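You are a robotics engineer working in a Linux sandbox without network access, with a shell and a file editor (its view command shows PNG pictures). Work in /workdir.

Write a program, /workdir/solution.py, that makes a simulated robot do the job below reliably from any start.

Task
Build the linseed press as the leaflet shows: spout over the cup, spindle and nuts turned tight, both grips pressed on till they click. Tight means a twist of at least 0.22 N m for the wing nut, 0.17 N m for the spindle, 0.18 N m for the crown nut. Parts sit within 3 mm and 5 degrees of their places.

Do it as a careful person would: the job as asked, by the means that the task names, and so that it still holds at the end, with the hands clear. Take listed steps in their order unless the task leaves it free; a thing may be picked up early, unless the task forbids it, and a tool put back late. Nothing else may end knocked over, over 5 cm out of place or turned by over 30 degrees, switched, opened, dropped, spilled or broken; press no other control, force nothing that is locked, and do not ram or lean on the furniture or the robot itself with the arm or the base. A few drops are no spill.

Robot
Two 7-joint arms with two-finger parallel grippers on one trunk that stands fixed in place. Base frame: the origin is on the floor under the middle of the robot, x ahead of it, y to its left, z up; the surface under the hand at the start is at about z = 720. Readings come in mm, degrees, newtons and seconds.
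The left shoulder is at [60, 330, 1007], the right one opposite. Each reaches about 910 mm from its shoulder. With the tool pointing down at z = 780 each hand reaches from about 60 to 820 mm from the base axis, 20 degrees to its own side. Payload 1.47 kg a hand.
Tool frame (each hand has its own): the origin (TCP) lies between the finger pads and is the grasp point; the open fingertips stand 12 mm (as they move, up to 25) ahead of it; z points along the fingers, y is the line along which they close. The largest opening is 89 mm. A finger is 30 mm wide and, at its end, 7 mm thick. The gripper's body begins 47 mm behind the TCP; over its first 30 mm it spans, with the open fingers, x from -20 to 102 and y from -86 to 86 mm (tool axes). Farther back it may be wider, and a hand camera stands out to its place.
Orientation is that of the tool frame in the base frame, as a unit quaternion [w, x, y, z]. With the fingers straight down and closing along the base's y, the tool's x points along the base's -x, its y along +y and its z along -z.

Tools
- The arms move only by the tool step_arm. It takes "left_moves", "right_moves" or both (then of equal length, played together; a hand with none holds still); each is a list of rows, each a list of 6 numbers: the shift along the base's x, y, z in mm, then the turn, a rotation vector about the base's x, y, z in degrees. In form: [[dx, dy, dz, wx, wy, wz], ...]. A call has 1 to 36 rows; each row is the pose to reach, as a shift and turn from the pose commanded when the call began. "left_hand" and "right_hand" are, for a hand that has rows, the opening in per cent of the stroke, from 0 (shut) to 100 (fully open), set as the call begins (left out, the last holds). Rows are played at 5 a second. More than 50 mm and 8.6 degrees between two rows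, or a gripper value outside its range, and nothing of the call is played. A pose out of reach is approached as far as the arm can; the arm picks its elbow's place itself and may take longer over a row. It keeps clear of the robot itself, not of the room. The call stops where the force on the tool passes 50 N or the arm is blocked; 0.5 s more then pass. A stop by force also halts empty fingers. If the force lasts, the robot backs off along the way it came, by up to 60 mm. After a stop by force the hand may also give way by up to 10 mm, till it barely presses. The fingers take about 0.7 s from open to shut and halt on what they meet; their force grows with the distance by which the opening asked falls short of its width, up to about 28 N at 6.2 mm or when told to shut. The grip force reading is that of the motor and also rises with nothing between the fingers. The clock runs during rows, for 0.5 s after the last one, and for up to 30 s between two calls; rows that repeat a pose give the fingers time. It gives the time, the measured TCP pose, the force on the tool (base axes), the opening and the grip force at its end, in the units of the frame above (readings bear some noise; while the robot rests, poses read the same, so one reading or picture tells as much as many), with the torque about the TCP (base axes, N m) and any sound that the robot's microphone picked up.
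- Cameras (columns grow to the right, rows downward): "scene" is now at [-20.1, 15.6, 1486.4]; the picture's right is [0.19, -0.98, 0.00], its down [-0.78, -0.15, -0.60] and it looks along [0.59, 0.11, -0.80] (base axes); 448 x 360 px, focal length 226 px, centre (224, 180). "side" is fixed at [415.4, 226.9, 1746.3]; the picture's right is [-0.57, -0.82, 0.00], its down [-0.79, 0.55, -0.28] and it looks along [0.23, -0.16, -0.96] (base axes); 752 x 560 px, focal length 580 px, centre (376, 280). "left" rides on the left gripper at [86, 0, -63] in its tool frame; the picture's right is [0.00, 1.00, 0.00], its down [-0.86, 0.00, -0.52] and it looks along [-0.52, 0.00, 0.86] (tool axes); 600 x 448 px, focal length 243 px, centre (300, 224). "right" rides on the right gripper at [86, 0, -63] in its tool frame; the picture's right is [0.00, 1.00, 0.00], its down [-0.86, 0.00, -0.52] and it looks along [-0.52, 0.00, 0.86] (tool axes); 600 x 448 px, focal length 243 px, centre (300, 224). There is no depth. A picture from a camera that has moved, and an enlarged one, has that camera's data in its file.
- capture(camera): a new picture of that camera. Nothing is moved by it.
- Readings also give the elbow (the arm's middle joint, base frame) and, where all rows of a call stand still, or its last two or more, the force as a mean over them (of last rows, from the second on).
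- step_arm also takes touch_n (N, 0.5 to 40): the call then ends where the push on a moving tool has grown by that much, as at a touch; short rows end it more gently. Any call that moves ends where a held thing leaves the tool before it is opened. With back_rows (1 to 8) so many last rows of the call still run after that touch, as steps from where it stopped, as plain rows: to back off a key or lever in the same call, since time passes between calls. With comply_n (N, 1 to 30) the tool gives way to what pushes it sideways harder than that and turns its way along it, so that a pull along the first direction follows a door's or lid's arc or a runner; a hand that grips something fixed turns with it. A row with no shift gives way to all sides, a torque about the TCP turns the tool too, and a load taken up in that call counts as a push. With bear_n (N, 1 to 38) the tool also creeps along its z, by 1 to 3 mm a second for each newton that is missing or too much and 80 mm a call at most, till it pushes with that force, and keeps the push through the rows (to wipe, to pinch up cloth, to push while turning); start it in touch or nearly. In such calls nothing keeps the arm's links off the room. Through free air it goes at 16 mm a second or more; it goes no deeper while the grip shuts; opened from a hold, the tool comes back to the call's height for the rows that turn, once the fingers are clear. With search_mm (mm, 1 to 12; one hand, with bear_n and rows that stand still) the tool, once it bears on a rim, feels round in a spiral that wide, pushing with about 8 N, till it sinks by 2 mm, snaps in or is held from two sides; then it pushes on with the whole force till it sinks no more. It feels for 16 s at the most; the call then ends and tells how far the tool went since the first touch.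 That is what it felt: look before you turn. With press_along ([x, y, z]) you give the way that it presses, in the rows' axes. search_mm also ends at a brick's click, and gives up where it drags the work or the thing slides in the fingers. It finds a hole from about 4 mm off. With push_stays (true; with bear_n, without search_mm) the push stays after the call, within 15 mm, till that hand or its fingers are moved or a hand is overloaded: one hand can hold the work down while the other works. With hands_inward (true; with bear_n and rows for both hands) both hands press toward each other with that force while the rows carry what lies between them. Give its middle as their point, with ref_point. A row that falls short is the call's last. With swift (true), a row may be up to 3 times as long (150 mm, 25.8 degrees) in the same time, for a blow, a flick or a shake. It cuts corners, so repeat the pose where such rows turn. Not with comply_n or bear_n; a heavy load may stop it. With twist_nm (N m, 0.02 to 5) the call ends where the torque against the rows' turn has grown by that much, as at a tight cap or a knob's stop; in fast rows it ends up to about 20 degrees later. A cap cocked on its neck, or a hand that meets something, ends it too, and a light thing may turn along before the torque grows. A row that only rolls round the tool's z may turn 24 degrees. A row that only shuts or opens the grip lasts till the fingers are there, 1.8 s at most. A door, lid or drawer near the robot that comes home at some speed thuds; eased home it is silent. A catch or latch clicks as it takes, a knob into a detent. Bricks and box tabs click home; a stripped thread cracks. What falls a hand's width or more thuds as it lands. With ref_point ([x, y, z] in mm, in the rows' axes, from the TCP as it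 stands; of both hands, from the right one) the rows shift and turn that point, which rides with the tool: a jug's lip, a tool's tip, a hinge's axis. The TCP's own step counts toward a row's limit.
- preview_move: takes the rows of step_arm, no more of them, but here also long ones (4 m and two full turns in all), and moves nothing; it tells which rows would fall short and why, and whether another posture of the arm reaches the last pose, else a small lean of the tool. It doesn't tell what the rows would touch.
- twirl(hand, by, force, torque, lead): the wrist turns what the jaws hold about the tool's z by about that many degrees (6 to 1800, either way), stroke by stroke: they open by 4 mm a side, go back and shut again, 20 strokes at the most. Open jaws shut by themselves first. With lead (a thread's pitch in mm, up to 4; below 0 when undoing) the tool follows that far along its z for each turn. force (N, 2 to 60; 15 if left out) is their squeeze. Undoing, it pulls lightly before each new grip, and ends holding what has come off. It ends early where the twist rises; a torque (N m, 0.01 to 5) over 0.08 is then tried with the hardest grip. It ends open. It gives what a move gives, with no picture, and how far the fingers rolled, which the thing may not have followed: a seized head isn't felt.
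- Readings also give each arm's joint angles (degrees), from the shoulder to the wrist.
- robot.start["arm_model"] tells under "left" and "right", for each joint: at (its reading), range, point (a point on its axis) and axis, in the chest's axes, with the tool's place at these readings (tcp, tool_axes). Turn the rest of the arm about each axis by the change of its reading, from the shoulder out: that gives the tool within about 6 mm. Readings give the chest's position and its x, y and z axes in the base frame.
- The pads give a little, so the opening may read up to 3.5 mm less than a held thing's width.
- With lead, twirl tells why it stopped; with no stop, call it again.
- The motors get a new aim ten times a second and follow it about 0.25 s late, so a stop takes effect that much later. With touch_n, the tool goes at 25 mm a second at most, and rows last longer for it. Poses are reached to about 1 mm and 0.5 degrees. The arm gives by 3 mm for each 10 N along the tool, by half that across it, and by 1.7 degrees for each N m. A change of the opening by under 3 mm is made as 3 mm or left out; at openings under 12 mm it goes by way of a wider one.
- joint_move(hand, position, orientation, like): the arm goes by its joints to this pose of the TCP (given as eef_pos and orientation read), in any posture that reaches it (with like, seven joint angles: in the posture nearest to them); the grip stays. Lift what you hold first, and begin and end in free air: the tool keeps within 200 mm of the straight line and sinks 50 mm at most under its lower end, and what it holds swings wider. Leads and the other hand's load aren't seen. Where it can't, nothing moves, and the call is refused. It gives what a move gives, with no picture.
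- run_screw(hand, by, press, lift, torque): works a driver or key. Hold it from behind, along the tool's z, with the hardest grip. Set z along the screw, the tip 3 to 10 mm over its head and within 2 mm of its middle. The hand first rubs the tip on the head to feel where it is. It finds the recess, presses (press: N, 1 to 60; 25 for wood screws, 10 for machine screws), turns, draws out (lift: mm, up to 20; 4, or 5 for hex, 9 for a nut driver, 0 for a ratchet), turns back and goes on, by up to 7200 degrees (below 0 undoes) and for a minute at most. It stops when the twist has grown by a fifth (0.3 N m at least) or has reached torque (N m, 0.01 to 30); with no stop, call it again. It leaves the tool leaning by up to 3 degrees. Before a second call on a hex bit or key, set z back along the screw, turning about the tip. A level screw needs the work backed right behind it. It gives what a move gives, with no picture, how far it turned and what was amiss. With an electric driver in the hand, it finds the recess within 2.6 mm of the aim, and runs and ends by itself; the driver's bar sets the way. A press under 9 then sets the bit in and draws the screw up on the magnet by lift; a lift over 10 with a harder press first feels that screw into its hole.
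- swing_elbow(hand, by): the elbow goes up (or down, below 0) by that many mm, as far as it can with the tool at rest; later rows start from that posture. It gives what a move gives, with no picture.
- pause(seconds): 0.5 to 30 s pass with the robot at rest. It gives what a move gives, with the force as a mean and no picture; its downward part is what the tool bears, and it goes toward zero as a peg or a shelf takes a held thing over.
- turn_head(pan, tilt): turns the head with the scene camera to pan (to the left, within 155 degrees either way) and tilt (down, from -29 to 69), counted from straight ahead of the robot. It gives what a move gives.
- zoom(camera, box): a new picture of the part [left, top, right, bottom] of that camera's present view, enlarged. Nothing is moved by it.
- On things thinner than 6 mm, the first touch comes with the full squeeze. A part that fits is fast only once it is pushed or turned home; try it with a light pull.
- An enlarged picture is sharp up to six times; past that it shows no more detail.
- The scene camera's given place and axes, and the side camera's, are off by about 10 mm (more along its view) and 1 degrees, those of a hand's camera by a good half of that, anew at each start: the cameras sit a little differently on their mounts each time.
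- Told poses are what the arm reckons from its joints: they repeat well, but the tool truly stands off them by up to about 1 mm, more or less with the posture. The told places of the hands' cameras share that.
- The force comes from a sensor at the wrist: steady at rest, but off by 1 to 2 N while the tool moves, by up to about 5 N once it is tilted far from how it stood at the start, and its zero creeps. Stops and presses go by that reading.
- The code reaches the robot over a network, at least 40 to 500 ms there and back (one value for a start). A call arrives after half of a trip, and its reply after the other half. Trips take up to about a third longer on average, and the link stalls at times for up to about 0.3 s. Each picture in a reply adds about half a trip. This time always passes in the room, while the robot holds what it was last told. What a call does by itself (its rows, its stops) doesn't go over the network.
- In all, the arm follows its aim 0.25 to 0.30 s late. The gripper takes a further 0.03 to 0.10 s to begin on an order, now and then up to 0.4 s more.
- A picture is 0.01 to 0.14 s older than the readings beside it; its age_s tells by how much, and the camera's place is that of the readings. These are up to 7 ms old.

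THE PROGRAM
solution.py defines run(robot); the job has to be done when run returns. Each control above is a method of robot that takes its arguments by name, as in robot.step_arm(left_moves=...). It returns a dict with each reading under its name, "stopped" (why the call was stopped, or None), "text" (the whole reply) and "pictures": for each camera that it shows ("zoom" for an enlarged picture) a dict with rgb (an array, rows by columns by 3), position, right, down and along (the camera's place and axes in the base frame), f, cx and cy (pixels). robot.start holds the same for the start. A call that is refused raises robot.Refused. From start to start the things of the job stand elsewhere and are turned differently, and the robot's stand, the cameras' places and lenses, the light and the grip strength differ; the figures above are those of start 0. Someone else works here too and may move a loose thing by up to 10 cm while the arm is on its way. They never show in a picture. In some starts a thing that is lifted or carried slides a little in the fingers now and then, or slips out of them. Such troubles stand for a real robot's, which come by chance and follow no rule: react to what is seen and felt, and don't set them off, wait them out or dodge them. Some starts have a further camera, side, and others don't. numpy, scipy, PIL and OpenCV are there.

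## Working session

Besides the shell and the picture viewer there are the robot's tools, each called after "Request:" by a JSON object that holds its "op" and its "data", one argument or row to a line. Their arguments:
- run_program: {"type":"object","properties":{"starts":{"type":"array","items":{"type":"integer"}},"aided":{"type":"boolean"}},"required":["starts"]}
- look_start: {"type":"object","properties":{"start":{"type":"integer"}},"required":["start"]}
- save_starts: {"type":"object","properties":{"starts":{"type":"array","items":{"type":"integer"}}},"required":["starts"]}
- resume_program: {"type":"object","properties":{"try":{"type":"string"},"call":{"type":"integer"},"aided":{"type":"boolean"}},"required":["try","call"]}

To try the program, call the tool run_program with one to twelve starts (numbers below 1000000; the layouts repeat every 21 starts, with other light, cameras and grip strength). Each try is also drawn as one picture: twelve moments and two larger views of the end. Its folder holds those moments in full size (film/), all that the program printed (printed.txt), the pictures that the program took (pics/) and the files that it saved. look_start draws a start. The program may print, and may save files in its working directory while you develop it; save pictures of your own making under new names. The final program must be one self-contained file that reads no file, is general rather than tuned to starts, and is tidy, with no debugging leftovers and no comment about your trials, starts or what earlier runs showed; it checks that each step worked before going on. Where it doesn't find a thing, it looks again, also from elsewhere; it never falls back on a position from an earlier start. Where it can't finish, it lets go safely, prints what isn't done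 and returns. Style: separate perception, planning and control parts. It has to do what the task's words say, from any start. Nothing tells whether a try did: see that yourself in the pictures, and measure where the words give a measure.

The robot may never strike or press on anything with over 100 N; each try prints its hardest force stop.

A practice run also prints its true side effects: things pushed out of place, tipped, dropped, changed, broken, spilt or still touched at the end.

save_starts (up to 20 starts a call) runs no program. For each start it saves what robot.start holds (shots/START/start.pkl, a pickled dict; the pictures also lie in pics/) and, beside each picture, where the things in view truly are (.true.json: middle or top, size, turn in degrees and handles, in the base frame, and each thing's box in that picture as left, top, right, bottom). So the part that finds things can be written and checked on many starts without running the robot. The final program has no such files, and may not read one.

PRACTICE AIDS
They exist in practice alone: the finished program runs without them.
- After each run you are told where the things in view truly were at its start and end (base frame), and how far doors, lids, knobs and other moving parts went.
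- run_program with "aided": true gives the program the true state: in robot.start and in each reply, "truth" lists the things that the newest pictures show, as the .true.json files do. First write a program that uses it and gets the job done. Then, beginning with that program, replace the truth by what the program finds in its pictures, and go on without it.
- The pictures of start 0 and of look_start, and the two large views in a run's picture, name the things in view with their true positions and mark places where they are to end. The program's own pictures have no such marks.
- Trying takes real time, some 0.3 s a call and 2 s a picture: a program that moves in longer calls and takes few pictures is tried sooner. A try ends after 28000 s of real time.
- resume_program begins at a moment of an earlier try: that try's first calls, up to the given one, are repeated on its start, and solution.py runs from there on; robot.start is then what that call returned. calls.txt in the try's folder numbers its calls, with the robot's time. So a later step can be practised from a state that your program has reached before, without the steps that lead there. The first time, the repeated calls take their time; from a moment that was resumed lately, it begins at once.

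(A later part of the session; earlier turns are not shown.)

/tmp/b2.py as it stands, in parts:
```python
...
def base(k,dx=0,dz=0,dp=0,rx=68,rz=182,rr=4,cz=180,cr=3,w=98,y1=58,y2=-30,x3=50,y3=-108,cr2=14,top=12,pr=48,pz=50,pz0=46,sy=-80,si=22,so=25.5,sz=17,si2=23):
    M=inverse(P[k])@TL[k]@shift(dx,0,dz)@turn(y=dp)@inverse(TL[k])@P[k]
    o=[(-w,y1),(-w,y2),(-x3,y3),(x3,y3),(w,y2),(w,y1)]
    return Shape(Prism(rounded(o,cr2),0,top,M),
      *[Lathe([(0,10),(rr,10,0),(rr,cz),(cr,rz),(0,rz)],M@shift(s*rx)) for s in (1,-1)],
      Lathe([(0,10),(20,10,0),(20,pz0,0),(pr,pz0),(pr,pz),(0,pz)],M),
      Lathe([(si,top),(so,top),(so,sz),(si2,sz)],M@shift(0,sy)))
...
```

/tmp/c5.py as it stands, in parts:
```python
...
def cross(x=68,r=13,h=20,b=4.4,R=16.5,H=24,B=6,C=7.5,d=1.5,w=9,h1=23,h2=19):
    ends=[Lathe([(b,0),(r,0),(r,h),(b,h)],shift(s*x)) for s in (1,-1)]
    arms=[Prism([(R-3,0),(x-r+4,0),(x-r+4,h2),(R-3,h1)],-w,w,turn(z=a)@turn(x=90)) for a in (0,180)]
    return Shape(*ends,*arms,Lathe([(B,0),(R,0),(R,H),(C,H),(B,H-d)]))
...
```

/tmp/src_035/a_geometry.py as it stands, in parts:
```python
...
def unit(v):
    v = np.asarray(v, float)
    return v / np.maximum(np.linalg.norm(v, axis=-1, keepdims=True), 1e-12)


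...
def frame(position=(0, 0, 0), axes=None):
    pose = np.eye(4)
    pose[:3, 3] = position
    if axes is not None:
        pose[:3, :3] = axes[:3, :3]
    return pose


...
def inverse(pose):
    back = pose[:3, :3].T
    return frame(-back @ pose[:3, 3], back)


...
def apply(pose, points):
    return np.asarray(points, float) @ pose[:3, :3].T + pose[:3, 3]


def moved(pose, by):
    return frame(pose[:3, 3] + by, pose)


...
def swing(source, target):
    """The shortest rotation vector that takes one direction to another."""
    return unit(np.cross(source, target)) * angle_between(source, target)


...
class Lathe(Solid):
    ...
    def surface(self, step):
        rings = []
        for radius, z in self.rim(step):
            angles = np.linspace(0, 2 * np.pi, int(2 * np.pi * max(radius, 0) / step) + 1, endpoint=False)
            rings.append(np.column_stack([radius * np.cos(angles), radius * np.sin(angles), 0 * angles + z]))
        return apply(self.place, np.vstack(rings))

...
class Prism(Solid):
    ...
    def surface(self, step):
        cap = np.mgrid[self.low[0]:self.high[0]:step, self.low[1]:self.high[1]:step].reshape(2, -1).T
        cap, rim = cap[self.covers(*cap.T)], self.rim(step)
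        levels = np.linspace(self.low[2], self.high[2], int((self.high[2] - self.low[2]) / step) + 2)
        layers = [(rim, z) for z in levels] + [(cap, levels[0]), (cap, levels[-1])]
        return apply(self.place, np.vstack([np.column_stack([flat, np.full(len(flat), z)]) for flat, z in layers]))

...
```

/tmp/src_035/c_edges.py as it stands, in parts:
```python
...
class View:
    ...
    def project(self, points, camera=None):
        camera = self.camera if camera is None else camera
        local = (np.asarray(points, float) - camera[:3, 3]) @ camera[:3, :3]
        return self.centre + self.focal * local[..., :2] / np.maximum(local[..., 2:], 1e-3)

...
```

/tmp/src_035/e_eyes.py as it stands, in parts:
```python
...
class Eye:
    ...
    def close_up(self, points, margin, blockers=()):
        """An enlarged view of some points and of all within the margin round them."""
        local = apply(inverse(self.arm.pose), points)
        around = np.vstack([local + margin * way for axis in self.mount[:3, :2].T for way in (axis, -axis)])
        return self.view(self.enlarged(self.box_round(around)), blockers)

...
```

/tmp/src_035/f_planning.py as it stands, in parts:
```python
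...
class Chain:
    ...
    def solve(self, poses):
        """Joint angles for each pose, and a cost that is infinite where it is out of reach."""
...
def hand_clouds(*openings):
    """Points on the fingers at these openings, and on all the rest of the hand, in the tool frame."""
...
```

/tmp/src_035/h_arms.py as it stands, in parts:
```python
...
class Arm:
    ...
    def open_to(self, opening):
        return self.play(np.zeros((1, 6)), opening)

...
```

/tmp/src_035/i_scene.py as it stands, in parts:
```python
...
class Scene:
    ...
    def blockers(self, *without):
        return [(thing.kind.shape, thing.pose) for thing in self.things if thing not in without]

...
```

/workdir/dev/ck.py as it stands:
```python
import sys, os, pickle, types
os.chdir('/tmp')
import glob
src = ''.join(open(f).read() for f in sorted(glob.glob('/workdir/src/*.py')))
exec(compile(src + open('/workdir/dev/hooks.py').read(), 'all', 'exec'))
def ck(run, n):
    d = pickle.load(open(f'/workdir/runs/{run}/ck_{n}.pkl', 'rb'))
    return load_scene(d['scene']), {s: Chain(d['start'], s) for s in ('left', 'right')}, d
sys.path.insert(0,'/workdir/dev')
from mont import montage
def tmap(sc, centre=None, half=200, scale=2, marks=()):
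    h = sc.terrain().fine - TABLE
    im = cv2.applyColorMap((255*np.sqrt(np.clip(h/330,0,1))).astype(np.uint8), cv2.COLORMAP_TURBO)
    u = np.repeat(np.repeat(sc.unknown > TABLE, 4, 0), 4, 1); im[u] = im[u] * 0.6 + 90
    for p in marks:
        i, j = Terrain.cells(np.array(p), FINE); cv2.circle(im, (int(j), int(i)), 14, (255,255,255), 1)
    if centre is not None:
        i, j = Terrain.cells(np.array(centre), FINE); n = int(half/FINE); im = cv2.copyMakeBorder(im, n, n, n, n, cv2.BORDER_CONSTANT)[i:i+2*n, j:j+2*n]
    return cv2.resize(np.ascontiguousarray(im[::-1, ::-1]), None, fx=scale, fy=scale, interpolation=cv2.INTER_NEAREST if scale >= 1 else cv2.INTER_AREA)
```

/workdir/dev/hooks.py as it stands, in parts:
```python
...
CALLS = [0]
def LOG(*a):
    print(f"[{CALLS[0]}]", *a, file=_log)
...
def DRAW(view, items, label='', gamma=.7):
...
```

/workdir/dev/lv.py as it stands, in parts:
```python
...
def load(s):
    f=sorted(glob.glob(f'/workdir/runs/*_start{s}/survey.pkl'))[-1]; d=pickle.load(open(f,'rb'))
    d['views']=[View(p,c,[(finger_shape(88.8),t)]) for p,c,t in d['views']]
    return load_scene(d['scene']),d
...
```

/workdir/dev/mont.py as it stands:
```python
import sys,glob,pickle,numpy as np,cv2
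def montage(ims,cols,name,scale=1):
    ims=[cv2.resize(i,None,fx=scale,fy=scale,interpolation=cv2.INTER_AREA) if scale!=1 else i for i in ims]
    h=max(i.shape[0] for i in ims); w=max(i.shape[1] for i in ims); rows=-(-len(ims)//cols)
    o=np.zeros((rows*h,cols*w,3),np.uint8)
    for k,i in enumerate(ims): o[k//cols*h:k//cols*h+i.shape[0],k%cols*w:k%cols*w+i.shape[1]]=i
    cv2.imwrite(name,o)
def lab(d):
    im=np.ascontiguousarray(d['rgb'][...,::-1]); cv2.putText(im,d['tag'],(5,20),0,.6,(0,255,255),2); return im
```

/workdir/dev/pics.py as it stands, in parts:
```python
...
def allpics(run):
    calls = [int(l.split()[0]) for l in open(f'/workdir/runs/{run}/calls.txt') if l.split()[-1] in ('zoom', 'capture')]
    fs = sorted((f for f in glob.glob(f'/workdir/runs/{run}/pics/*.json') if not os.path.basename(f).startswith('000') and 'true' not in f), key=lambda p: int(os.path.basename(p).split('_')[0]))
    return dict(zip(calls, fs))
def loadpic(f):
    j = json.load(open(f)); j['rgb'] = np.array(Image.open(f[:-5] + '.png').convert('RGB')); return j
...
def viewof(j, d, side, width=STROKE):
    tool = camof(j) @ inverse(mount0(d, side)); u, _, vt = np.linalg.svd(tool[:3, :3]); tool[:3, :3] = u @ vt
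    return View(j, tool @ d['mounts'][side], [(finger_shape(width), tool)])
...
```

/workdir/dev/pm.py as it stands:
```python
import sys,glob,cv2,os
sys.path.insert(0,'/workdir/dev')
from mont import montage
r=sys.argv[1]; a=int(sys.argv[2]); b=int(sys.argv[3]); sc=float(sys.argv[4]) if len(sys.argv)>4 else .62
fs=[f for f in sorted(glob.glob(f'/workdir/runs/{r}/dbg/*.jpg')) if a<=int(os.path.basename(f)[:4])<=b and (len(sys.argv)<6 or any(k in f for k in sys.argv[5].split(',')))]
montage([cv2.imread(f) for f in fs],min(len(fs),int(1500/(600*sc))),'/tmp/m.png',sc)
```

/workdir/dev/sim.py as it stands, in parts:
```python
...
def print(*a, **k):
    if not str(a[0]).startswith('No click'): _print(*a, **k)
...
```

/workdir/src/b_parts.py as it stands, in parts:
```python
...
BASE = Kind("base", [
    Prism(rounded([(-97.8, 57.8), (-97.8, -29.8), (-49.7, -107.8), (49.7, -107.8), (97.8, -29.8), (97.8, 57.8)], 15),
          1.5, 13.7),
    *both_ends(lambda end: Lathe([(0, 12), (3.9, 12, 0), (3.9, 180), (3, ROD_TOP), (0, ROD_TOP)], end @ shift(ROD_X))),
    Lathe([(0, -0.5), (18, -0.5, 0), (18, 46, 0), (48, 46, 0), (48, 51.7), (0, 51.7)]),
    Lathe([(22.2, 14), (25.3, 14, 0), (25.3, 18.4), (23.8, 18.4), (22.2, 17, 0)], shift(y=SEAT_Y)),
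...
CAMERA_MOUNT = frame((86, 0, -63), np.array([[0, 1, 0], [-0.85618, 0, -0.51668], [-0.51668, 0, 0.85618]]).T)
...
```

```bash
cd /workdir && cat src/h_arms.py src/j_steps.py
```

```text
# =============================================================================
# Control: the arms
# =============================================================================

class Trouble(Exception):
    """A step did not go as planned; the job looks again and tries anew."""


class Link:
    """The robot, with the newest readings that it sent and the number of clicks that it has heard."""

    def __init__(self, robot):
        self.robot, self.readings, self.clicks = robot, robot.start, 0

    def call(self, control, **arguments):
        try:
            self.readings = getattr(self.robot, control)(**arguments)
        except self.robot.Refused as refusal:
            raise Trouble(f"{control} was refused: {refusal}") from refusal
        self.clicks += bool(re.search("heard:.*(click|snap)", self.readings["text"]))
        return self.readings


class Arm:
    """One arm with its hand and camera."""

    def __init__(self, link, side):
        self.link, self.side = link, side
        self.chain = Chain(link.robot.start, side)
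        self.eye = Eye(link.robot, self)
        self.aim = self.pose

    def reading(self, name):
        return np.array(self.link.readings[f"{self.side}_{name}"], float)

    @property
    def pose(self):
        return frame(self.reading("eef_pos"), Rotation.from_quat(np.roll(self.reading("orientation"), -1)).as_matrix())

    @property
    def width(self):
        return float(self.reading("gripper_width"))

    @property
    def force(self):
        return self.reading("contact_force")

    @property
    def twist(self):
        """The torque that holds the tool back from turning clockwise, seen from above."""
        return float(self.reading("moment")[2])

    def act(self, control, aim=None, **arguments):
        """Makes a call that moves this arm towards aim. Tells why it was stopped, or None."""
        reply = self.link.call(control, **arguments)
        fell_short = aim is not None and "out of reach" in reply["text"]
        self.aim = self.pose if reply["stopped"] or fell_short or aim is None else aim
        if fell_short and max(distance(self.pose, aim)) > 4:
            return reply["stopped"] or "the arm does not reach that far"
        return reply["stopped"]

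    def play(self, rows, opening=None, **options):
        """Plays rows of shifts and turns."""
        rows = np.round(rows, 3)
        options[f"{self.side}_moves"] = rows.tolist()
        if opening is not None:
            options[f"{self.side}_hand"] = float(np.clip(100 * opening / STROKE, 0, 100))
        aim = frame(self.aim[:3, 3] + rows[-1, :3], rotation(rows[-1, 3:]) @ self.aim[:3, :3])
        return self.act("step_arm", None if "bear_n" in options else aim, **options)

    def move(self, goal, stride=35.0, settle=0, **options):
        """Goes straight to a pose, by at most stride in each row, and rests there for `settle` rows."""
        while True:
            way = np.append(goal[:3, 3] - self.aim[:3, 3], rotation_vector(goal @ inverse(self.aim)))
            count = int(max(norm(way[:3]) / stride, norm(way[3:]) / 7.5)) + 1
            shares = np.minimum(np.arange(1, count + settle + 1) / count, 1)
            stopped = self.play(np.outer(shares, way)[:36], **options)
            if stopped or count <= 36:
                return stopped

    def rise(self, height, stride=25.0, **options):
        return self.move(moved(self.aim, height * Z), stride, **options)

    @property
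    def roll_left(self):
        """How far the wrist can still turn clockwise, seen from above, with some to spare."""
        return 140 - self.chain.roll_sense * float(self.reading("joint angles")[6])

    def roll(self, angle, sink=0.0, stride=18.0, **options):
        """Turns clockwise, seen from above, about the tool's own axis."""
        count = int(abs(angle) / stride) + 1
        return self.play(np.outer(np.arange(1, count + 1) / count, [0, 0, -sink, *(angle * self.aim[:3, 2])]), **options)

    def open_to(self, opening):
        return self.play(np.zeros((1, 6)), opening)

    def shut_on(self, width):
        """Shuts the fingers. Tells whether they have met something of that width."""
        self.open_to(0)
        return -4.5 < self.width - width < 2

    def pinch(self, width):
        """Takes something soft of that width with a few newtons, closing in the smallest steps. Tells whether it is felt."""
        for squeeze in (1.9, 2.9, 3.9):
            for gap in (6.2, 3.1, 0):
                self.play(np.zeros((3, 6)), width - squeeze + gap)
            if self.reading("gripper_force") > 0.9:
                return self.width - width < 2
        return False

    def swing(self, goal, angles, splits=2):
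        """Goes by the joints, in two halves where the whole way is refused."""
        quaternion = np.roll(Rotation.from_matrix(goal[:3, :3]).as_quat(), 1)
        try:
            return self.act("joint_move", goal, hand=self.side, position=goal[:3, 3].tolist(),
                            orientation=quaternion.tolist(), like=angles.tolist())
        except Trouble:
            if not splits:
                raise
        half = (self.reading("joint angles") + angles) / 2
        return (self.swing(self.chain.forward(half[None])[0][0], half, splits - 1)
                or self.swing(goal, angles, splits - 1))

    def swing_to(self, goal):
        return self.swing(goal, self.chain.solve([goal])[0][0])


# =============================================================================
# Planning: the leaflet
# =============================================================================

HOVER = 20.0  # mm between a part and its guide while the hand looks at both
ROD = Shape(Lathe([(0, 120), (3.9, 120, 0), (3.9, 180), (3, ROD_TOP), (0, ROD_TOP)]))
RODS = Shape(*[solid for x in (-ROD_X, ROD_X) for solid in ROD.placed(shift(x))])
DRIVE = Shape(Lathe([(0, 78), (2.9, 78), (2.9, 91.5), (0, 91.5)], drawn=False), SPINDLE_WITH_DRIVE.solids[1])

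# travel: from where the thread first bears to the seat. enough: the twist that the task asks for.
# aim: the twist to go for. stroke and opening: how the fingers get round the part for a new grip.
Thread = collections.namedtuple("Thread", "pitch travel enough aim stroke opening")
WING_NUT_THREAD = Thread(1.25, 7.8, 0.22, 0.42, 180, 50)
SPINDLE_THREAD = Thread(1.75, 10, 0.17, 0.33, 280, 40)
CROWN_THREAD = Thread(1.0, 6.3, 0.18, 0.33, 280, 40)


class Step:
    """One part to fit.

    guide is the shape that leads it in; that stands at place in the frame of the part of step `on`,
    or of the base. seat is the part's pose in the guide's frame; the two first meet `entry` over it.
    The hand brings the part down to `short` over its seat; from there it drops, or is screwed or pressed.
    turned is a shape that shows how the guide has been left turned by the screwing before.
    """

    def __init__(self, kind, guide, seat, entry, on=None, place=np.eye(4), short=0.0, thread=None, snaps=False, turned=None):
        self.kind, self.guide, self.seat, self.entry, self.on, self.place = kind, guide, seat, entry, on, place
        self.short, self.thread, self.snaps, self.turned = thread.travel if thread else short, thread, snaps, turned
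        self.drops = bool(short) and not snaps
        self.period = 0 if thread else kind.period

    def carrier(self, scene):
        return scene.base if self.on is None else scene.built[self.on]

    def guide_pose(self, scene):
        return self.carrier(scene).pose @ self.place

    def seat_pose(self, scene):
        return self.guide_pose(scene) @ self.seat

    def site(self, scene):
        return Site(alike(self.period, self.seat_pose(scene)), self.entry + HOVER - self.short, RELEASE_GAPS,
                    steepest=61.0, short=self.short)

    def height_of(self, pose, scene):
        """How far over its seat a part with this pose is on its guide, or None if it is not on it."""
        seat, middle = self.seat_pose(scene), self.kind.shape.middle
        offset = apply(pose, middle) - apply(frame(seat[:3, 3], pose if self.kind.period else seat), middle)
        tilt = min(lean(pose), 180 - lean(pose)) if self.kind.two_ended else lean(pose)
        askew = self.period and abs(wrap(yaw(pose) - yaw(seat), self.period)) > 8
        return None if norm(offset[:2]) > 7 or tilt > 7 or askew else offset[2]


ROD_PLACES = [shift(x) for x in (-ROD_X, ROD_X)]
STEPS = [
    Step(CUP, BASE.shape, shift(0, SEAT_Y, 13.7), 5),
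    Step(PAN, BASE.shape, shift(z=51.7), 6, short=2),
    Step(PLATE, PAN.shape, shift(z=3), 14, on=1, short=3),
    Step(RING, PLATE.shape, shift(), 14, on=2, short=4.5),
    Step(PUCK, RING.shape, shift(z=12), 10, on=3),
    Step(RING, RING.shape, shift(z=17.9), 18, on=3),
    Step(RING, RING.shape, shift(z=17.9), 4, on=5),
    Step(PISTON, RING.shape, shift(z=0.2), 22, on=6),
    *[Step(PILLAR, ROD, shift(z=13.7), ROD_TOP - 13.7, place=place) for place in ROD_PLACES],
    Step(CROSSHEAD, RODS, shift(z=138.7), ROD_TOP - 138.7),
    *[Step(WASHER, ROD, shift(z=156.3), ROD_TOP - 156.3, place=place) for place in ROD_PLACES],
    *[Step(WING_NUT, ROD, shift(z=162.6), ROD_TOP - 162.6, place=place, thread=WING_NUT_THREAD) for place in ROD_PLACES],
    Step(SPINDLE, CROSSHEAD.shape, shift(z=-10.5), 34, on=10, thread=SPINDLE_THREAD),
    Step(BAR, SPINDLE_WITH_DRIVE, shift(z=67.2), 24.3, on=15, turned=DRIVE),
    Step(CROWN, SPINDLE_WITH_DRIVE, shift(z=79.1), 12.4, on=15, thread=CROWN_THREAD),
    Step(GRIP, BAR.shape, shift(-PIN_X, 0, 11), PIN_TOP - 11, on=16, short=2.5, snaps=True, turned=BAR.shape),
    Step(GRIP, BAR.shape, shift(PIN_X, 0, 11), PIN_TOP - 11, on=16, short=2.5, snaps=True),
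]


def hemmed_in(scene, chains, kinds):
    """The loose parts of these kinds that no hand could take in their turn, with the press grown in the way."""
    later, found = copy.copy(scene), []
    later.built, later.loose = list(scene.built), [thing for thing in scene.loose if thing.kind is RACK]
    for step in STEPS[len(scene.built):]:
        last_of_its_kind = all(other.kind is not step.kind for other in STEPS[len(later.built) + 1:])
        for thing in scene.loose if last_of_its_kind and step.kind in kinds else ():
            if thing.kind is step.kind and norm((thing.middle - scene.base.middle)[:2]) < 240:
                terrain = later.terrain()
                if not plan_transfer(thing.kind, picking_site(thing, terrain), staging_site(thing, terrain), terrain, chains, 45):
                    found.append(thing)
        later.built.append(Thing(step.kind, step.seat_pose(later)))
        if step.kind is BAR:
            later.lost = [Thing(BAR, later.built[-1].pose @ turn(z=angle)) for angle in (45, 90, 135)]
    return found


def base_haul(scene, chains):
    """Where no hand could turn a nut on the far rod: a haul that draws the base a little nearer by the other one."""
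    near, far = sorted((apply(scene.base.pose @ place, (0, 0, 0)) for place in ROD_PLACES),
                       key=lambda rod: min(norm((rod - chain.shoulder)[:2]) for chain in chains.values()))
    side = min(chains, key=lambda side: norm((far - chains[side].shoulder)[:2]))
    inward, lengths = -heading(bearing(far - chains[side].shoulder)), np.arange(0, 60, 2)
    uprights = np.vstack([fingertips_at(far + length * inward + (ROD_TOP + HOVER) * Z, 20, (bearing(inward),)) for length in lengths])
    within = np.isfinite(chains[side].solve(uprights)[1])
    if within[0]:
        return None
    way = min(lengths[np.argmax(within) or -1] + 14, 49) * inward
    points = scene.base.points
    terrain = Terrain(scene.unknown, [points[np.linalg.norm((points - near)[:, :2], axis=1) > 6], *(thing.points for thing in scene.loose)])
    poses = fingertips_at(near + (ROD_TOP - 60) * Z, 8, bearing(inward) + np.array([90, -90]))
    found = best_reach(poses, 0, 30, terrain, {side: chains[side]}, ((0, 0, 70), way))
    return found and Haul(side, poses[found[1]], 30, way)
```

```bash
cd /workdir && N=70 W=200 ./lg 036_start27 300 400 'STEP|PLAN.*\(|TROUB|identify|hand:|STOP|bear' | cut -c1-200; ls runs/036_start30 runs/036_start30/film | head -40
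```

```text
[304] 553.9 s r 12x[-0. 0. -15.] {touch_n: 5} -> [887.6 -246.6 769.2] F [0.5 -1.0 1.7] M [0.08 0.14 0.12] w 0.0 [6 74 1 64 1 -17 -2] STOP touch; the commanded pose now lies on the rows line as far alo
[305] 559.7 s r 25x[-49.75 -4.98 -0.] {bear_n: 8 press_along: [0 0 -1]} -> [842.4 -251.0 744.9] F [5.4 -0.4 8.3] M [0.1 0.0 0.13] w 0.0 
[310] 568.0 s r 1x[0. 0. 0.] {hand: 100.0} -> [808.0 -248.5 920.9] F [-0.2 -0.6 -0.2] w 88.8 gf 0.0 
[314] FIT identify crosshead spot [869.93 -248.67 720.] 0.68 n=723 mid [916.49 -244.29 733.55] lean 4
[326] FIT identify crosshead spot [913.96 -241.35 720.] 0.83 n=726 mid [916.5 -243.75 731.96] lean 1
[326] PLAN crosshead 1.2s (right 27.2 lean 45 45 tcp [-74.0 -2.0 31.0] w 28 from [917.0 -244.0 720.0] to [917.0 -244.0 720.0] 1 35.0 35.0)
[326] PLAN crosshead 1.2s (right 20.2 lean 45 45 tcp [17.0 4.0 30.0] w 34 from [917.0 -244.0 720.0] to [917.0 -244.0 720.0] 1 50.0 50.0)
[332] 638.3 s r 1x[0. 0. 0.] {hand: 0.0} -> [904.5 -236.6 769.4] F [-0.4 -0.4 1.2] M [0.11 0.11 0.07] w 0.0 gf 22.7 [9 79 -3 40 -41 23 60] STOP the force on the tool passed its limit at 50 N (the read
[334] 642.6 s r 1x[0. 0. 0.] {hand: 15.8} -> [861.7 -263.3 771.1] F [0.6 -0.9 0.6] M [0.12 0.12 0.07] w 14.0 gf 0.1 stops so far: 1 the hardest at 50 N
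[338] 649.8 s r 1x[0. 0. 0.] {hand: 100.0} -> [816.7 -267.8 920.7] F [0.3 -0.9 -0.9] w 88.3 gf 0.1 stops so far: 1 the hardest at 50 N
[342] FIT identify crosshead spot [878.46 -268.14 720.] NONE
[354] FIT identify crosshead spot [926.4 -241.49 720.] 0.85 n=711 mid [928.62 -243.66 731.47] lean 0
[354] PLAN crosshead 1.1s (right 27.0 lean 45 45 tcp [-81.0 -7.0 31.0] w 28 from [929.0 -244.0 720.0] to [929.0 -244.0 720.0] 0 44.0 44.0)
[356] 706.6 s r 1x[0. 0. 0.] {hand: 49.5} -> [840.6 -240.5 911.7] F [0.5 -0.4 -0.3] w 43.9 gf 0.0 stops so far: 1 the hardest at 50 N
[362] 718.3 s r 1x[0. 0. 0.] {hand: 0.0} -> [864.1 -195.0 750.2] F [1.1 -0.9 0.3] M [0.14 0.16 0.07] w 27.6 gf 27.7 stops so far: 1 the hardest at 50 N
[364] 722.6 s r 1x[0. 0. 0.] {hand: 46.8} -> [821.5 -220.6 751.9] F [0.8 -0.7 0.3] w 41.6 gf 0.2 stops so far: 1 the hardest at 50 N
[368] 729.7 s r 1x[0. 0. 0.] {hand: 100.0} -> [824.3 -268.9 920.9] F [0.3 -0.8 -0.3] w 88.8 gf 0.1 stops so far: 1 the hardest at 50 N
[372] FIT identify crosshead spot [886.38 -269.13 720.] 0.85 n=671 mid [887.28 -268.7 731.59] lean 0
[372] PLAN crosshead 0.4s (right 13.6 lean 45 45 tcp [6.0 2.0 34.0] w 34 from [887.0 -269.0 720.0] to [624.0 -40.0 859.0] 0 50.0 46.0)
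[377] 746.9 s r 2x[-0.51 0.35 -15. 0. -0. -0.03] {hand: 56.3} -> [882.1 -265.4 795.3] F [0.5 -0.9 0.6] M [0.13 0.1 0.05] w 49.9 gf 0.0 stops so far: 1 the hardest at 50 N
[379] 751.4 s r 1x[0. 0. 0.] {hand: 0.0} -> [881.3 -265.6 754.3] F [0.3 -1.4 0.2] w 34.0 gf 27.6 stops so far: 1 the hardest at 50 N
[390] 771.5 s r 7x[-0. 0. -10.] {touch_n: 4} -> [626.4 -46.0 894.6] F [1.1 -1.1 -3.7] M [0.14 0.1 0.06] w 34.0 [10 36 4 88 48 65 -112] STOP touch; the commanded pose now lies on the rows line as far a
[391] 772.6 s r 1x[0. 0. 0.] {hand: 51.8} -> [626.5 -46.0 894.7] F [1.1 -0.6 -0.9] M [0.15 0.14 0.09] w 45.5 gf 0.0 stops so far: 1 the hardest at 50 N
[393] =========== STEP 11 washer cpu 288 wall 1036
[393] PLAN washer 0.2s (right 9.0 lean 0 0 tcp [0.0 0.0 25.0] w 24 from [564.0 -375.0 720.0] to [629.0 28.0 877.0] 0 40.0 36.0)
[393] PLAN washer 0.2s (left 8.9 lean 0 0 tcp [0.0 0.0 25.0] w 24 from [477.0 -59.0 720.0] to [629.0 28.0 877.0] 0 40.0 36.0)
[397] 784.5 s l 1x[0. 0. 0.] {hand: 100.0} -> [476.4 -59.0 800.1] F [0.2 0.2 0.1] w 88.8 gf 0.1 stops so far: 1 the hardest at 50 N
[399] 786.5 s l 2x[-0.57 0.68 -15.] {hand: 45.0} -> [475.8 -58.2 785.8] F [0.2 0.0 0.0] w 40.0 gf 0.1 stops so far: 1 the hardest at 50 N
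runs/036_start30:
calls.txt
ck_110.pkl
ck_132.pkl
ck_141.pkl
ck_171.pkl
ck_183.pkl
ck_216.pkl
ck_228.pkl
ck_249.pkl
ck_258.pkl
ck_276.pkl
ck_306.pkl
ck_329.pkl
ck_367.pkl
ck_369.pkl
ck_46.pkl
ck_65.pkl
ck_76.pkl
dbg
film
film.png
log.txt
pics
printed.txt
solution.py

runs/036_start30/film:
00_0s.png
01_26s.png
02_71s.png
03_91s.png
04_115s.png
05_175s.png
06_220s.png
07_282s.png
08_356s.png
09_416s.png
10_513s.png
11_615s.png
```

```bash
cd /workdir && sed -n 1,140p src/f_planning.py
```

```text
# =============================================================================
# Planning: postures of the arms and free ways for them
# =============================================================================

DOWN = turn(y=180)
FINGER_MARGINS = (0.9, 4.0)  # mm: the least that will do, and what is comfortable
BODY_MARGINS = (4.0, 8.0)
TRAVEL_MARGIN = 22.0
LINK_RADIUS = 52.0


class Chain:
    """The joints of one arm."""

    FREE = [0, 1, 3, 4, 5]  # the upper arm's roll stays at zero, which keeps the elbow up
    ROLL_LIMIT = 166.0
    STRAIGHT = 28.0  # the elbow's angle when the arm is all but stretched
    TUCKED = (-5, 0, 95, 0, 90)  # the middle joints with the hand drawn in and high up

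    def __init__(self, start, side):
        model = start["arm_model"][side]
        chest = frame(start["chest position"], np.array(start["chest axes"]).T)
        self.zero, self.limits = np.array(model["at"]), np.array(model["range"])
        self.points = apply(chest, model["point"])
        self.axes = unit(np.array(model["axis"]) @ chest[:3, :3].T)
        self.tool = chest @ frame(model["tcp"], np.array(model["tool_axes"]).T)
        self.shoulder = self.points[0]
        self.roll_sense = float(np.sign(self.axes[6] @ self.tool[:3, 2]))
        self.longest = norm(self.points[3] - self.points[1]) + norm(self.points[5] - self.points[3])
        self.twists = np.zeros((7, 4, 4))
        for twist, point, axis in zip(self.twists, self.points, self.axes):
            twist[:3, :3] = np.cross(np.eye(3), axis)
            twist[:3, 3] = np.cross(point, axis)

    def forward(self, angles):
        """The tool poses for rows of joint angles, and a point and the axis of each joint."""
        turns = np.radians(angles - self.zero)[..., None, None]
        steps = np.eye(4) + np.sin(turns) * self.twists + (1 - np.cos(turns)) * (self.twists @ self.twists)
        for k in range(1, 7):
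            steps[:, k] = steps[:, k - 1] @ steps[:, k]
        points, axes = (np.einsum("njab,jb->nja", steps[..., :3, :3], v) for v in (self.points, self.axes))
        return steps[:, 6] @ self.tool, points + steps[..., :3, 3], axes

    def solve(self, poses):
        """Joint angles for each pose, and a cost that is infinite where it is out of reach."""
        poses = np.asarray(poses)
        aims, which = np.unique(np.round(np.column_stack([poses[:, :3, 3], 200 * poses[:, :3, 2]])), axis=0, return_inverse=True)
        outward = aims[:, :3] - self.shoulder
        angles = np.tile([0.0, 0, 0, 90, 0, 80, 0], (len(aims), 1))
        angles[:, 0] = np.degrees(np.arctan2(outward[:, 1], outward[:, 0])) * self.axes[0, 2]
        error, busy = np.zeros((len(aims), 6)), np.arange(len(aims))
        for _ in range(30):
            tools, points, axes = self.forward(angles[busy])
            error[busy] = aims[busy] - np.column_stack([tools[:, :3, 3], 200 * tools[:, :3, 2]])
            slope = np.concatenate([np.cross(axes, tools[:, None, :3, 3] - points),
                                    np.cross(axes, 200 * tools[:, None, :3, 2])], axis=2)[:, self.FREE]
            step = np.degrees(np.linalg.solve(slope @ slope.transpose(0, 2, 1) + 30 * np.eye(5), slope @ error[busy, :, None]))[..., 0]
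            largest = np.abs(step).max(1)
            angles[np.ix_(busy, self.FREE)] += step / np.maximum(largest / 18, 1)[:, None]
            angles[:, 3] = np.maximum(angles[:, 3], self.STRAIGHT)
            busy = busy[largest > 0.1]
            if not len(busy):
                break
        tools, points, axes = (values[which] for values in self.forward(angles))
        angles, missed = angles[which], np.linalg.norm(error, axis=1)[which]
        sine = np.einsum("na,na->n", np.cross(tools[:, :3, 0], poses[:, :3, 0]), axes[:, 6])
        angles[:, 6] = np.degrees(np.arctan2(sine, np.einsum("na,na->n", tools[:, :3, 0], poses[:, :3, 0])))
        spare = self.longest - np.linalg.norm(points[:, 5] - self.shoulder, axis=1)
        cost = (0.012 * np.abs(angles[:, 6]) + 0.02 * np.abs(angles[:, 4])
                + 0.15 * np.maximum(25 - spare, 0) + 0.15 * np.maximum(15 - np.abs(angles[:, 5]), 0))
        across = -poses[:, 1, 3] * np.sign(self.shoulder[1])
        good = self.allows(angles) & (missed < 2) & (spare > 6) & (across < 260)
        return angles, np.where(good, cost, np.inf)

    def allows(self, angles):
        within = np.all((angles > self.limits[:, 0] + 6) & (angles < self.limits[:, 1] - 6), axis=-1)
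        return within & (angles[..., 3] >= self.STRAIGHT) & (np.abs(angles[..., 6]) < self.ROLL_LIMIT)

    def links_clear(self, angles, terrain, margin=0.0):
        """For each posture, whether the forearm and the wrist stay off everything."""
        _, points, axes = self.forward(angles)
        elbow, wrist, flange = points[:, 3], points[:, 5], points[:, 6]
        back, outward = np.sign(self.shoulder[1]) * axes[:, 4:6].transpose(1, 0, 2)
        bulge = [wrist + length * back + 38 * outward for length in (0, 45, 90, 135)]
        spine = np.stack([*np.linspace(elbow, wrist - 10 * outward, 9), *bulge, (wrist + flange) / 2, flange], axis=1)
        return terrain.room(spine, LINK_RADIUS + margin).min(1) > 0


def cloud(solids, spacing):
    return thinned(np.vstack([solid.surface(spacing / 2) for solid in solids]), spacing).astype(np.float32)


HAND_BODY = cloud([
    Prism([(-24, -47), (-37, -95), (-37, -160), (37, -160), (37, -95), (24, -47)], -50, 50, turn(x=90)),
    block((-58, -35), (-20, 20), (-120, -80)),
    Prism([(75, -58), (103, -58), (103, -90), (35, -130), (35, -110), (75, -85)], -13, 13, turn(x=90)),
    Lathe([(0, -260), (40, -260), (40, -160), (0, -160)]),
], 8)
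FINGER_CLOUD = cloud([solid.placed(turn(x=90)) for solid in FINGER.solids[:3]], 3)


@functools.cache
def hand_clouds(*openings):
    """Points on the fingers at these openings, and on all the rest of the hand, in the tool frame."""
    fingers, knuckles = [], []
    for opening in openings:
        inner, tip = opening / 2, fingertip(opening)
        outer = min(inner + 52, 87)
        fingers.append(FINGER_CLOUD + np.float32([0, inner, tip]))
        knuckles.append(cloud([
            block((-14, 14), (inner + 3, inner + 20), (tip - 62, tip - 38)),
            Prism([(inner + 7, tip - 40), (inner + 33, tip - 54), (outer, tip - 60 - 0.15 * opening), (outer, tip - 92),
                   (45, -115), (inner, tip - 60)], -8, 8, turn(z=90) @ turn(x=90))], 7))
    fingers, knuckles = (np.vstack([*half, *[points * np.float32([1, -1, 1]) for points in half]]) for half in (fingers, knuckles))
    return fingers, np.vstack([thinned(knuckles, 7), HAND_BODY])


def hand_clear(poses, openings, terrain, level=0):
    """For each tool pose, whether the hand is off everything, barely (level 0) or comfortably (level 1)."""
    fingers, body = hand_clouds(*(round(opening) for opening in openings))
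    clear = terrain.clear(poses, body, BODY_MARGINS[level])
    clear[clear] = terrain.clear(poses[clear], fingers, FINGER_MARGINS[level])
    return clear


class Router:
    """Finds free ways for a hand. load holds points on what it carries, in the tool frame."""

    def __init__(self, chain, terrain, opening, load):
        self.chain, self.terrain, self.opening = chain, terrain, opening
        self.points = thinned(np.vstack([*hand_clouds(round(opening)), load]), 12).astype(np.float32)

    def roomy(self, poses, angles):
        return (self.terrain.clear(poses, self.points, TRAVEL_MARGIN)
                & self.chain.links_clear(angles, self.terrain, TRAVEL_MARGIN / 2))

    def rate(self, poses):
        """The cost of each pose as a place to stop at; infinite where it is out of reach or near anything."""
```

```bash
cd /workdir && python3 - <<'E'
exec(open('/workdir/dev/pics.py').read())
run='036_start30'; ps=allpics(run); sc,ch,d=ck(run,110)
v=viewof(loadpic(ps[110]),d,'left'); tool=v.blockers[0][1]
tool=moved(tool,(-.6,-.5,-40.3))
print(tool.round(2))
rel=inverse(sc.base.pose)@tool; print(rel.round(2), 'yaw closing', np.degrees(np.arctan2(rel[1,1],rel[0,1])))
for x in (-68,68): print('rod top in tool', apply(inverse(rel),(x,0,182)).round(1), 'rod at 100', apply(inverse(rel),(x,0,100)).round(1))
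from scipy.spatial import cKDTree
tree=cKDTree(BASE.shape.surface)
for o in (84,89):
    f,b=hand_clouds(o)
    for n,p in (('fingers',f),('body',b)):
        dd,i=tree.query(apply(rel,p)); k=dd.argmin(); print(o,n,dd.min().round(1),p[k].round(1),BASE.shape.surface[i[k]].round(1))
E
python3 dev/pm.py 036_start30 102 110 0.7
```

```text
[[  0.85  -0.5    0.16 620.4 ]
 [ -0.49  -0.87  -0.11  40.67]
 [  0.19   0.02  -0.98 796.41]
 [  0.     0.     0.     1.  ]]
[[ 0.49  0.86  0.11  4.77]
 [ 0.85 -0.5   0.16  9.15]
 [ 0.19  0.02 -0.98 75.91]
 [ 0.    0.    0.    1.  ]] yaw closing -30.147682679799438
rod top in tool [ -23.5  -56.7 -113.4] rod at 100 [-39.  -58.  -32.9]
rod top in tool [ 43.2  60.9 -98.8] rod at 100 [ 27.8  59.6 -18.3]
84 fingers 3.5 [-15.  -44.1  11.6] [-38.9  20.5  57.5]
84 body 3.3 [-29. -50. -88.] [-65.1  -2.7 156.2]
89 fingers 5.4 [-15.  -46.6   9.6] [-41.6  21.5  57.5]
89 body 3.3 [-29. -50. -88.] [-65.1  -2.7 156.2]
```

View /tmp/m.png

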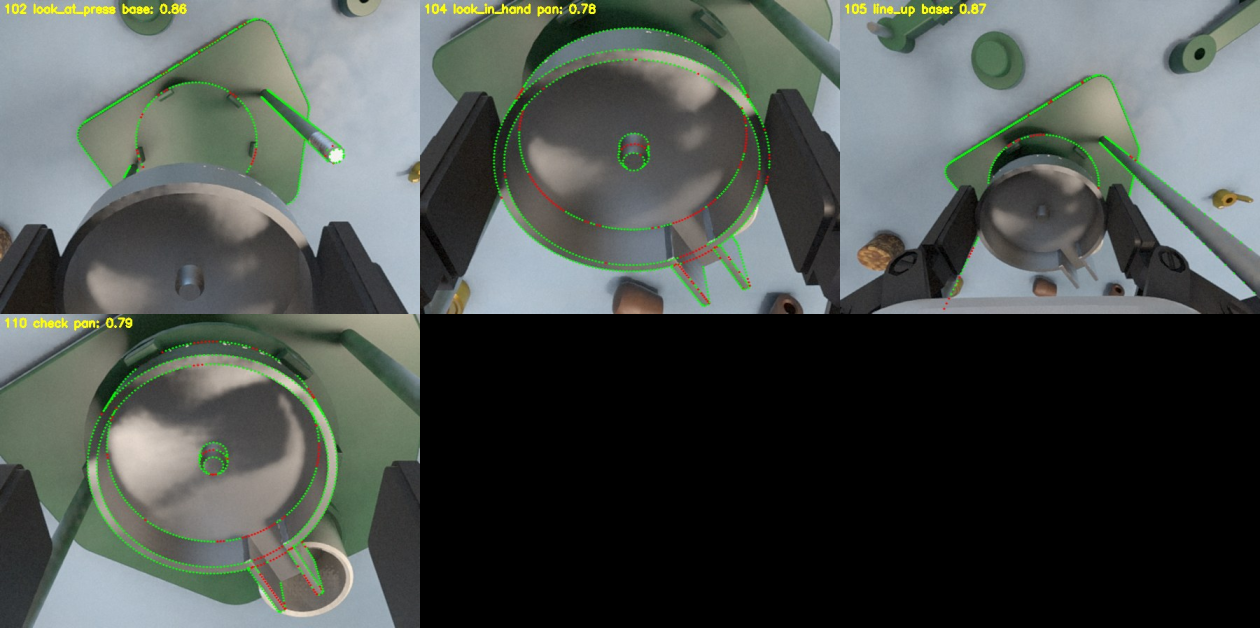

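```bash
cd /workdir && cat > dev/peek.py <<'E'
r = hands.arms['right']
spot = np.array([611., 113., 885.])
def cam_pose(eye):
    along = unit(spot - eye); right = unit(np.cross(along, Z)); down = np.cross(along, right)
    return frame(eye, np.column_stack([right, down, along])) @ inverse(CAMERA_MOUNT)
for eye in (np.array([400., 60., 1050.]), np.array([430., 220., 1050.])):
    for flip in (0,):
        g = cam_pose(eye); a, c = r.chain.solve([g]); LOG('cost', c, g[:3, 3])
        if np.isfinite(c[0]):
            r.swing(g, a[0]); v = r.eye.close_up(spot[None], 90); DRAW(v, [], 'peek')
            l = hands.arms['left']; im = np.ascontiguousarray((255 * (v.rgb[..., ::-1] / 255.) ** .5).astype(np.uint8))
            cv2.imwrite(f'dbg/{CALLS[0]:04d}_raw.jpg', im)
            for p in v.project(apply(l.pose, hand_clouds(84)[1])): cv2.circle(im, tuple(np.round(p).astype(int)), 1, (0, 255, 255), -1)
            cv2.imwrite(f'dbg/{CALLS[0]:04d}_model.jpg', im)
for o in (84.5, 88.8):
    hands.arms['left'].open_to(o)
E
python3 - <<'E'
import pickle
exec(open('/workdir/dev/ck.py').read())
d=pickle.load(open('/workdir/runs/036_start30/ck_110.pkl','rb')); d.pop('aims'); d['calls']=107
pickle.dump(d,open('/workdir/runs/036_start30/ck_107.pkl','wb'))
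E
./mk '{"resume":"036_start30/ck_107.pkl","script":"peek.py"}'
```

```text
(no output)
```

Request:
{"op": "resume_program", "data": {
  "try": "036_start30",
  "call": 107,
  "aided": true
}}

```text
start 30: the program ran to its end; ended at 199 s after 7 calls; force stops 0; side effects: none; picture: runs/037_start30/film.png
truly, at the start (base frame, mm): press base middle [587.0, 45.0, 811.0], turned -90.0 degrees; catch cup middle [585.0, 199.0, 736.0], turned -116.0 degrees; drip pan middle [755.0, 230.0, 729.0], turned -41.0 degrees; drain plate middle [517.0, 275.0, 726.0], turned -5.0 degrees; cage ring middle [661.0, 412.0, 731.0], turned 70.0 degrees; cage ring middle [378.0, 370.0, 731.0], turned 55.0 degrees; cage ring middle [762.0, 408.0, 731.0], turned -123.0 degrees; linseed puck middle [617.0, 293.0, 732.0], turned -39.0 degrees; press piston middle [720.0, 27.0, 738.0], turned -134.0 degrees; crosshead middle [651.0, -191.0, 732.0], turned -81.0 degrees; pillar middle [733.0, -137.0, 794.0], turned -81.0 degrees; thick washer middle [747.0, -75.0, 723.0], turned -157.0 degrees; pillar middle [751.0, -255.0, 794.0], turned -81.0 degrees; thick washer middle [354.0, -317.0, 723.0], turned 148.0 degrees; turning bar middle [783.0, 41.0, 734.0], turned -90.0 degrees; wing nut middle [464.0, -125.0, 730.0], turned -105.0 degrees
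truly, at the end (base frame, mm): press base middle [587.0, 45.0, 811.0], turned -90.0 degrees; catch cup middle [533.0, 45.0, 751.0], turned -116.0 degrees; drip pan middle [600.0, 45.0, 781.0], turned -90.0 degrees; drain plate middle [517.0, 275.0, 726.0], turned -5.0 degrees; cage ring middle [661.0, 412.0, 731.0], turned 70.0 degrees; cage ring middle [378.0, 370.0, 731.0], turned 55.0 degrees; cage ring middle [762.0, 408.0, 731.0], turned -123.0 degrees; linseed puck middle [617.0, 293.0, 732.0], turned -39.0 degrees; press piston middle [720.0, 27.0, 738.0], turned -134.0 degrees; crosshead middle [651.0, -191.0, 732.0], turned -81.0 degrees; pillar middle [733.0, -137.0, 794.0], turned -81.0 degrees; thick washer middle [747.0, -75.0, 723.0], turned -157.0 degrees; pillar middle [751.0, -255.0, 794.0], turned -81.0 degrees; thick washer middle [354.0, -317.0, 723.0], turned 148.0 degrees; turning bar middle [783.0, 41.0, 734.0], turned -90.0 degrees; wing nut middle [464.0, -125.0, 730.0], turned -105.0 degrees
done 2 calls 114 cpu 0 wall 108 []
```

```bash
cd /workdir && cat runs/037_start30/log.txt | cut -c1-220; python3 dev/pm.py 037_start30 100 120 1.0 raw,model
```

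```text
[108] cost [4.3] [451.94  73.05 957.82]
[109] 192.2 joint_move r  {'position': [451.9, 73.0, 957.8]} -> [451.6, 73.2, 958.2] F [1.0, 0.2, -0.2] w 88.9 [58, 9, 3, 137, -124, 63, 152]  
[110] cost [2.98] [474.79 193.52 956.95]
[111] 195.0 joint_move r  {'position': [474.8, 193.5, 957.0]} -> [474.7, 193.8, 956.8] F [0.7, 0.2, 0.5] w 88.9 [74, 58, -1, 61, -76, 98, 120]  
[113] 197.2 step_arm l 1x[0. 0. 0. 0. 0. 0.] {'left_hand': 95.2} -> [620.0, 41.0, 796.2] F [0.1, 0.1, 0.0] w 84.7 gf 0.0   
[114] 198.7 step_arm l 1x[0. 0. 0. 0. 0. 0.] {'left_hand': 100.0} -> [620.0, 41.0, 796.2] F [0.0, 0.0, 0.0] w 88.9 gf 0.0   
```

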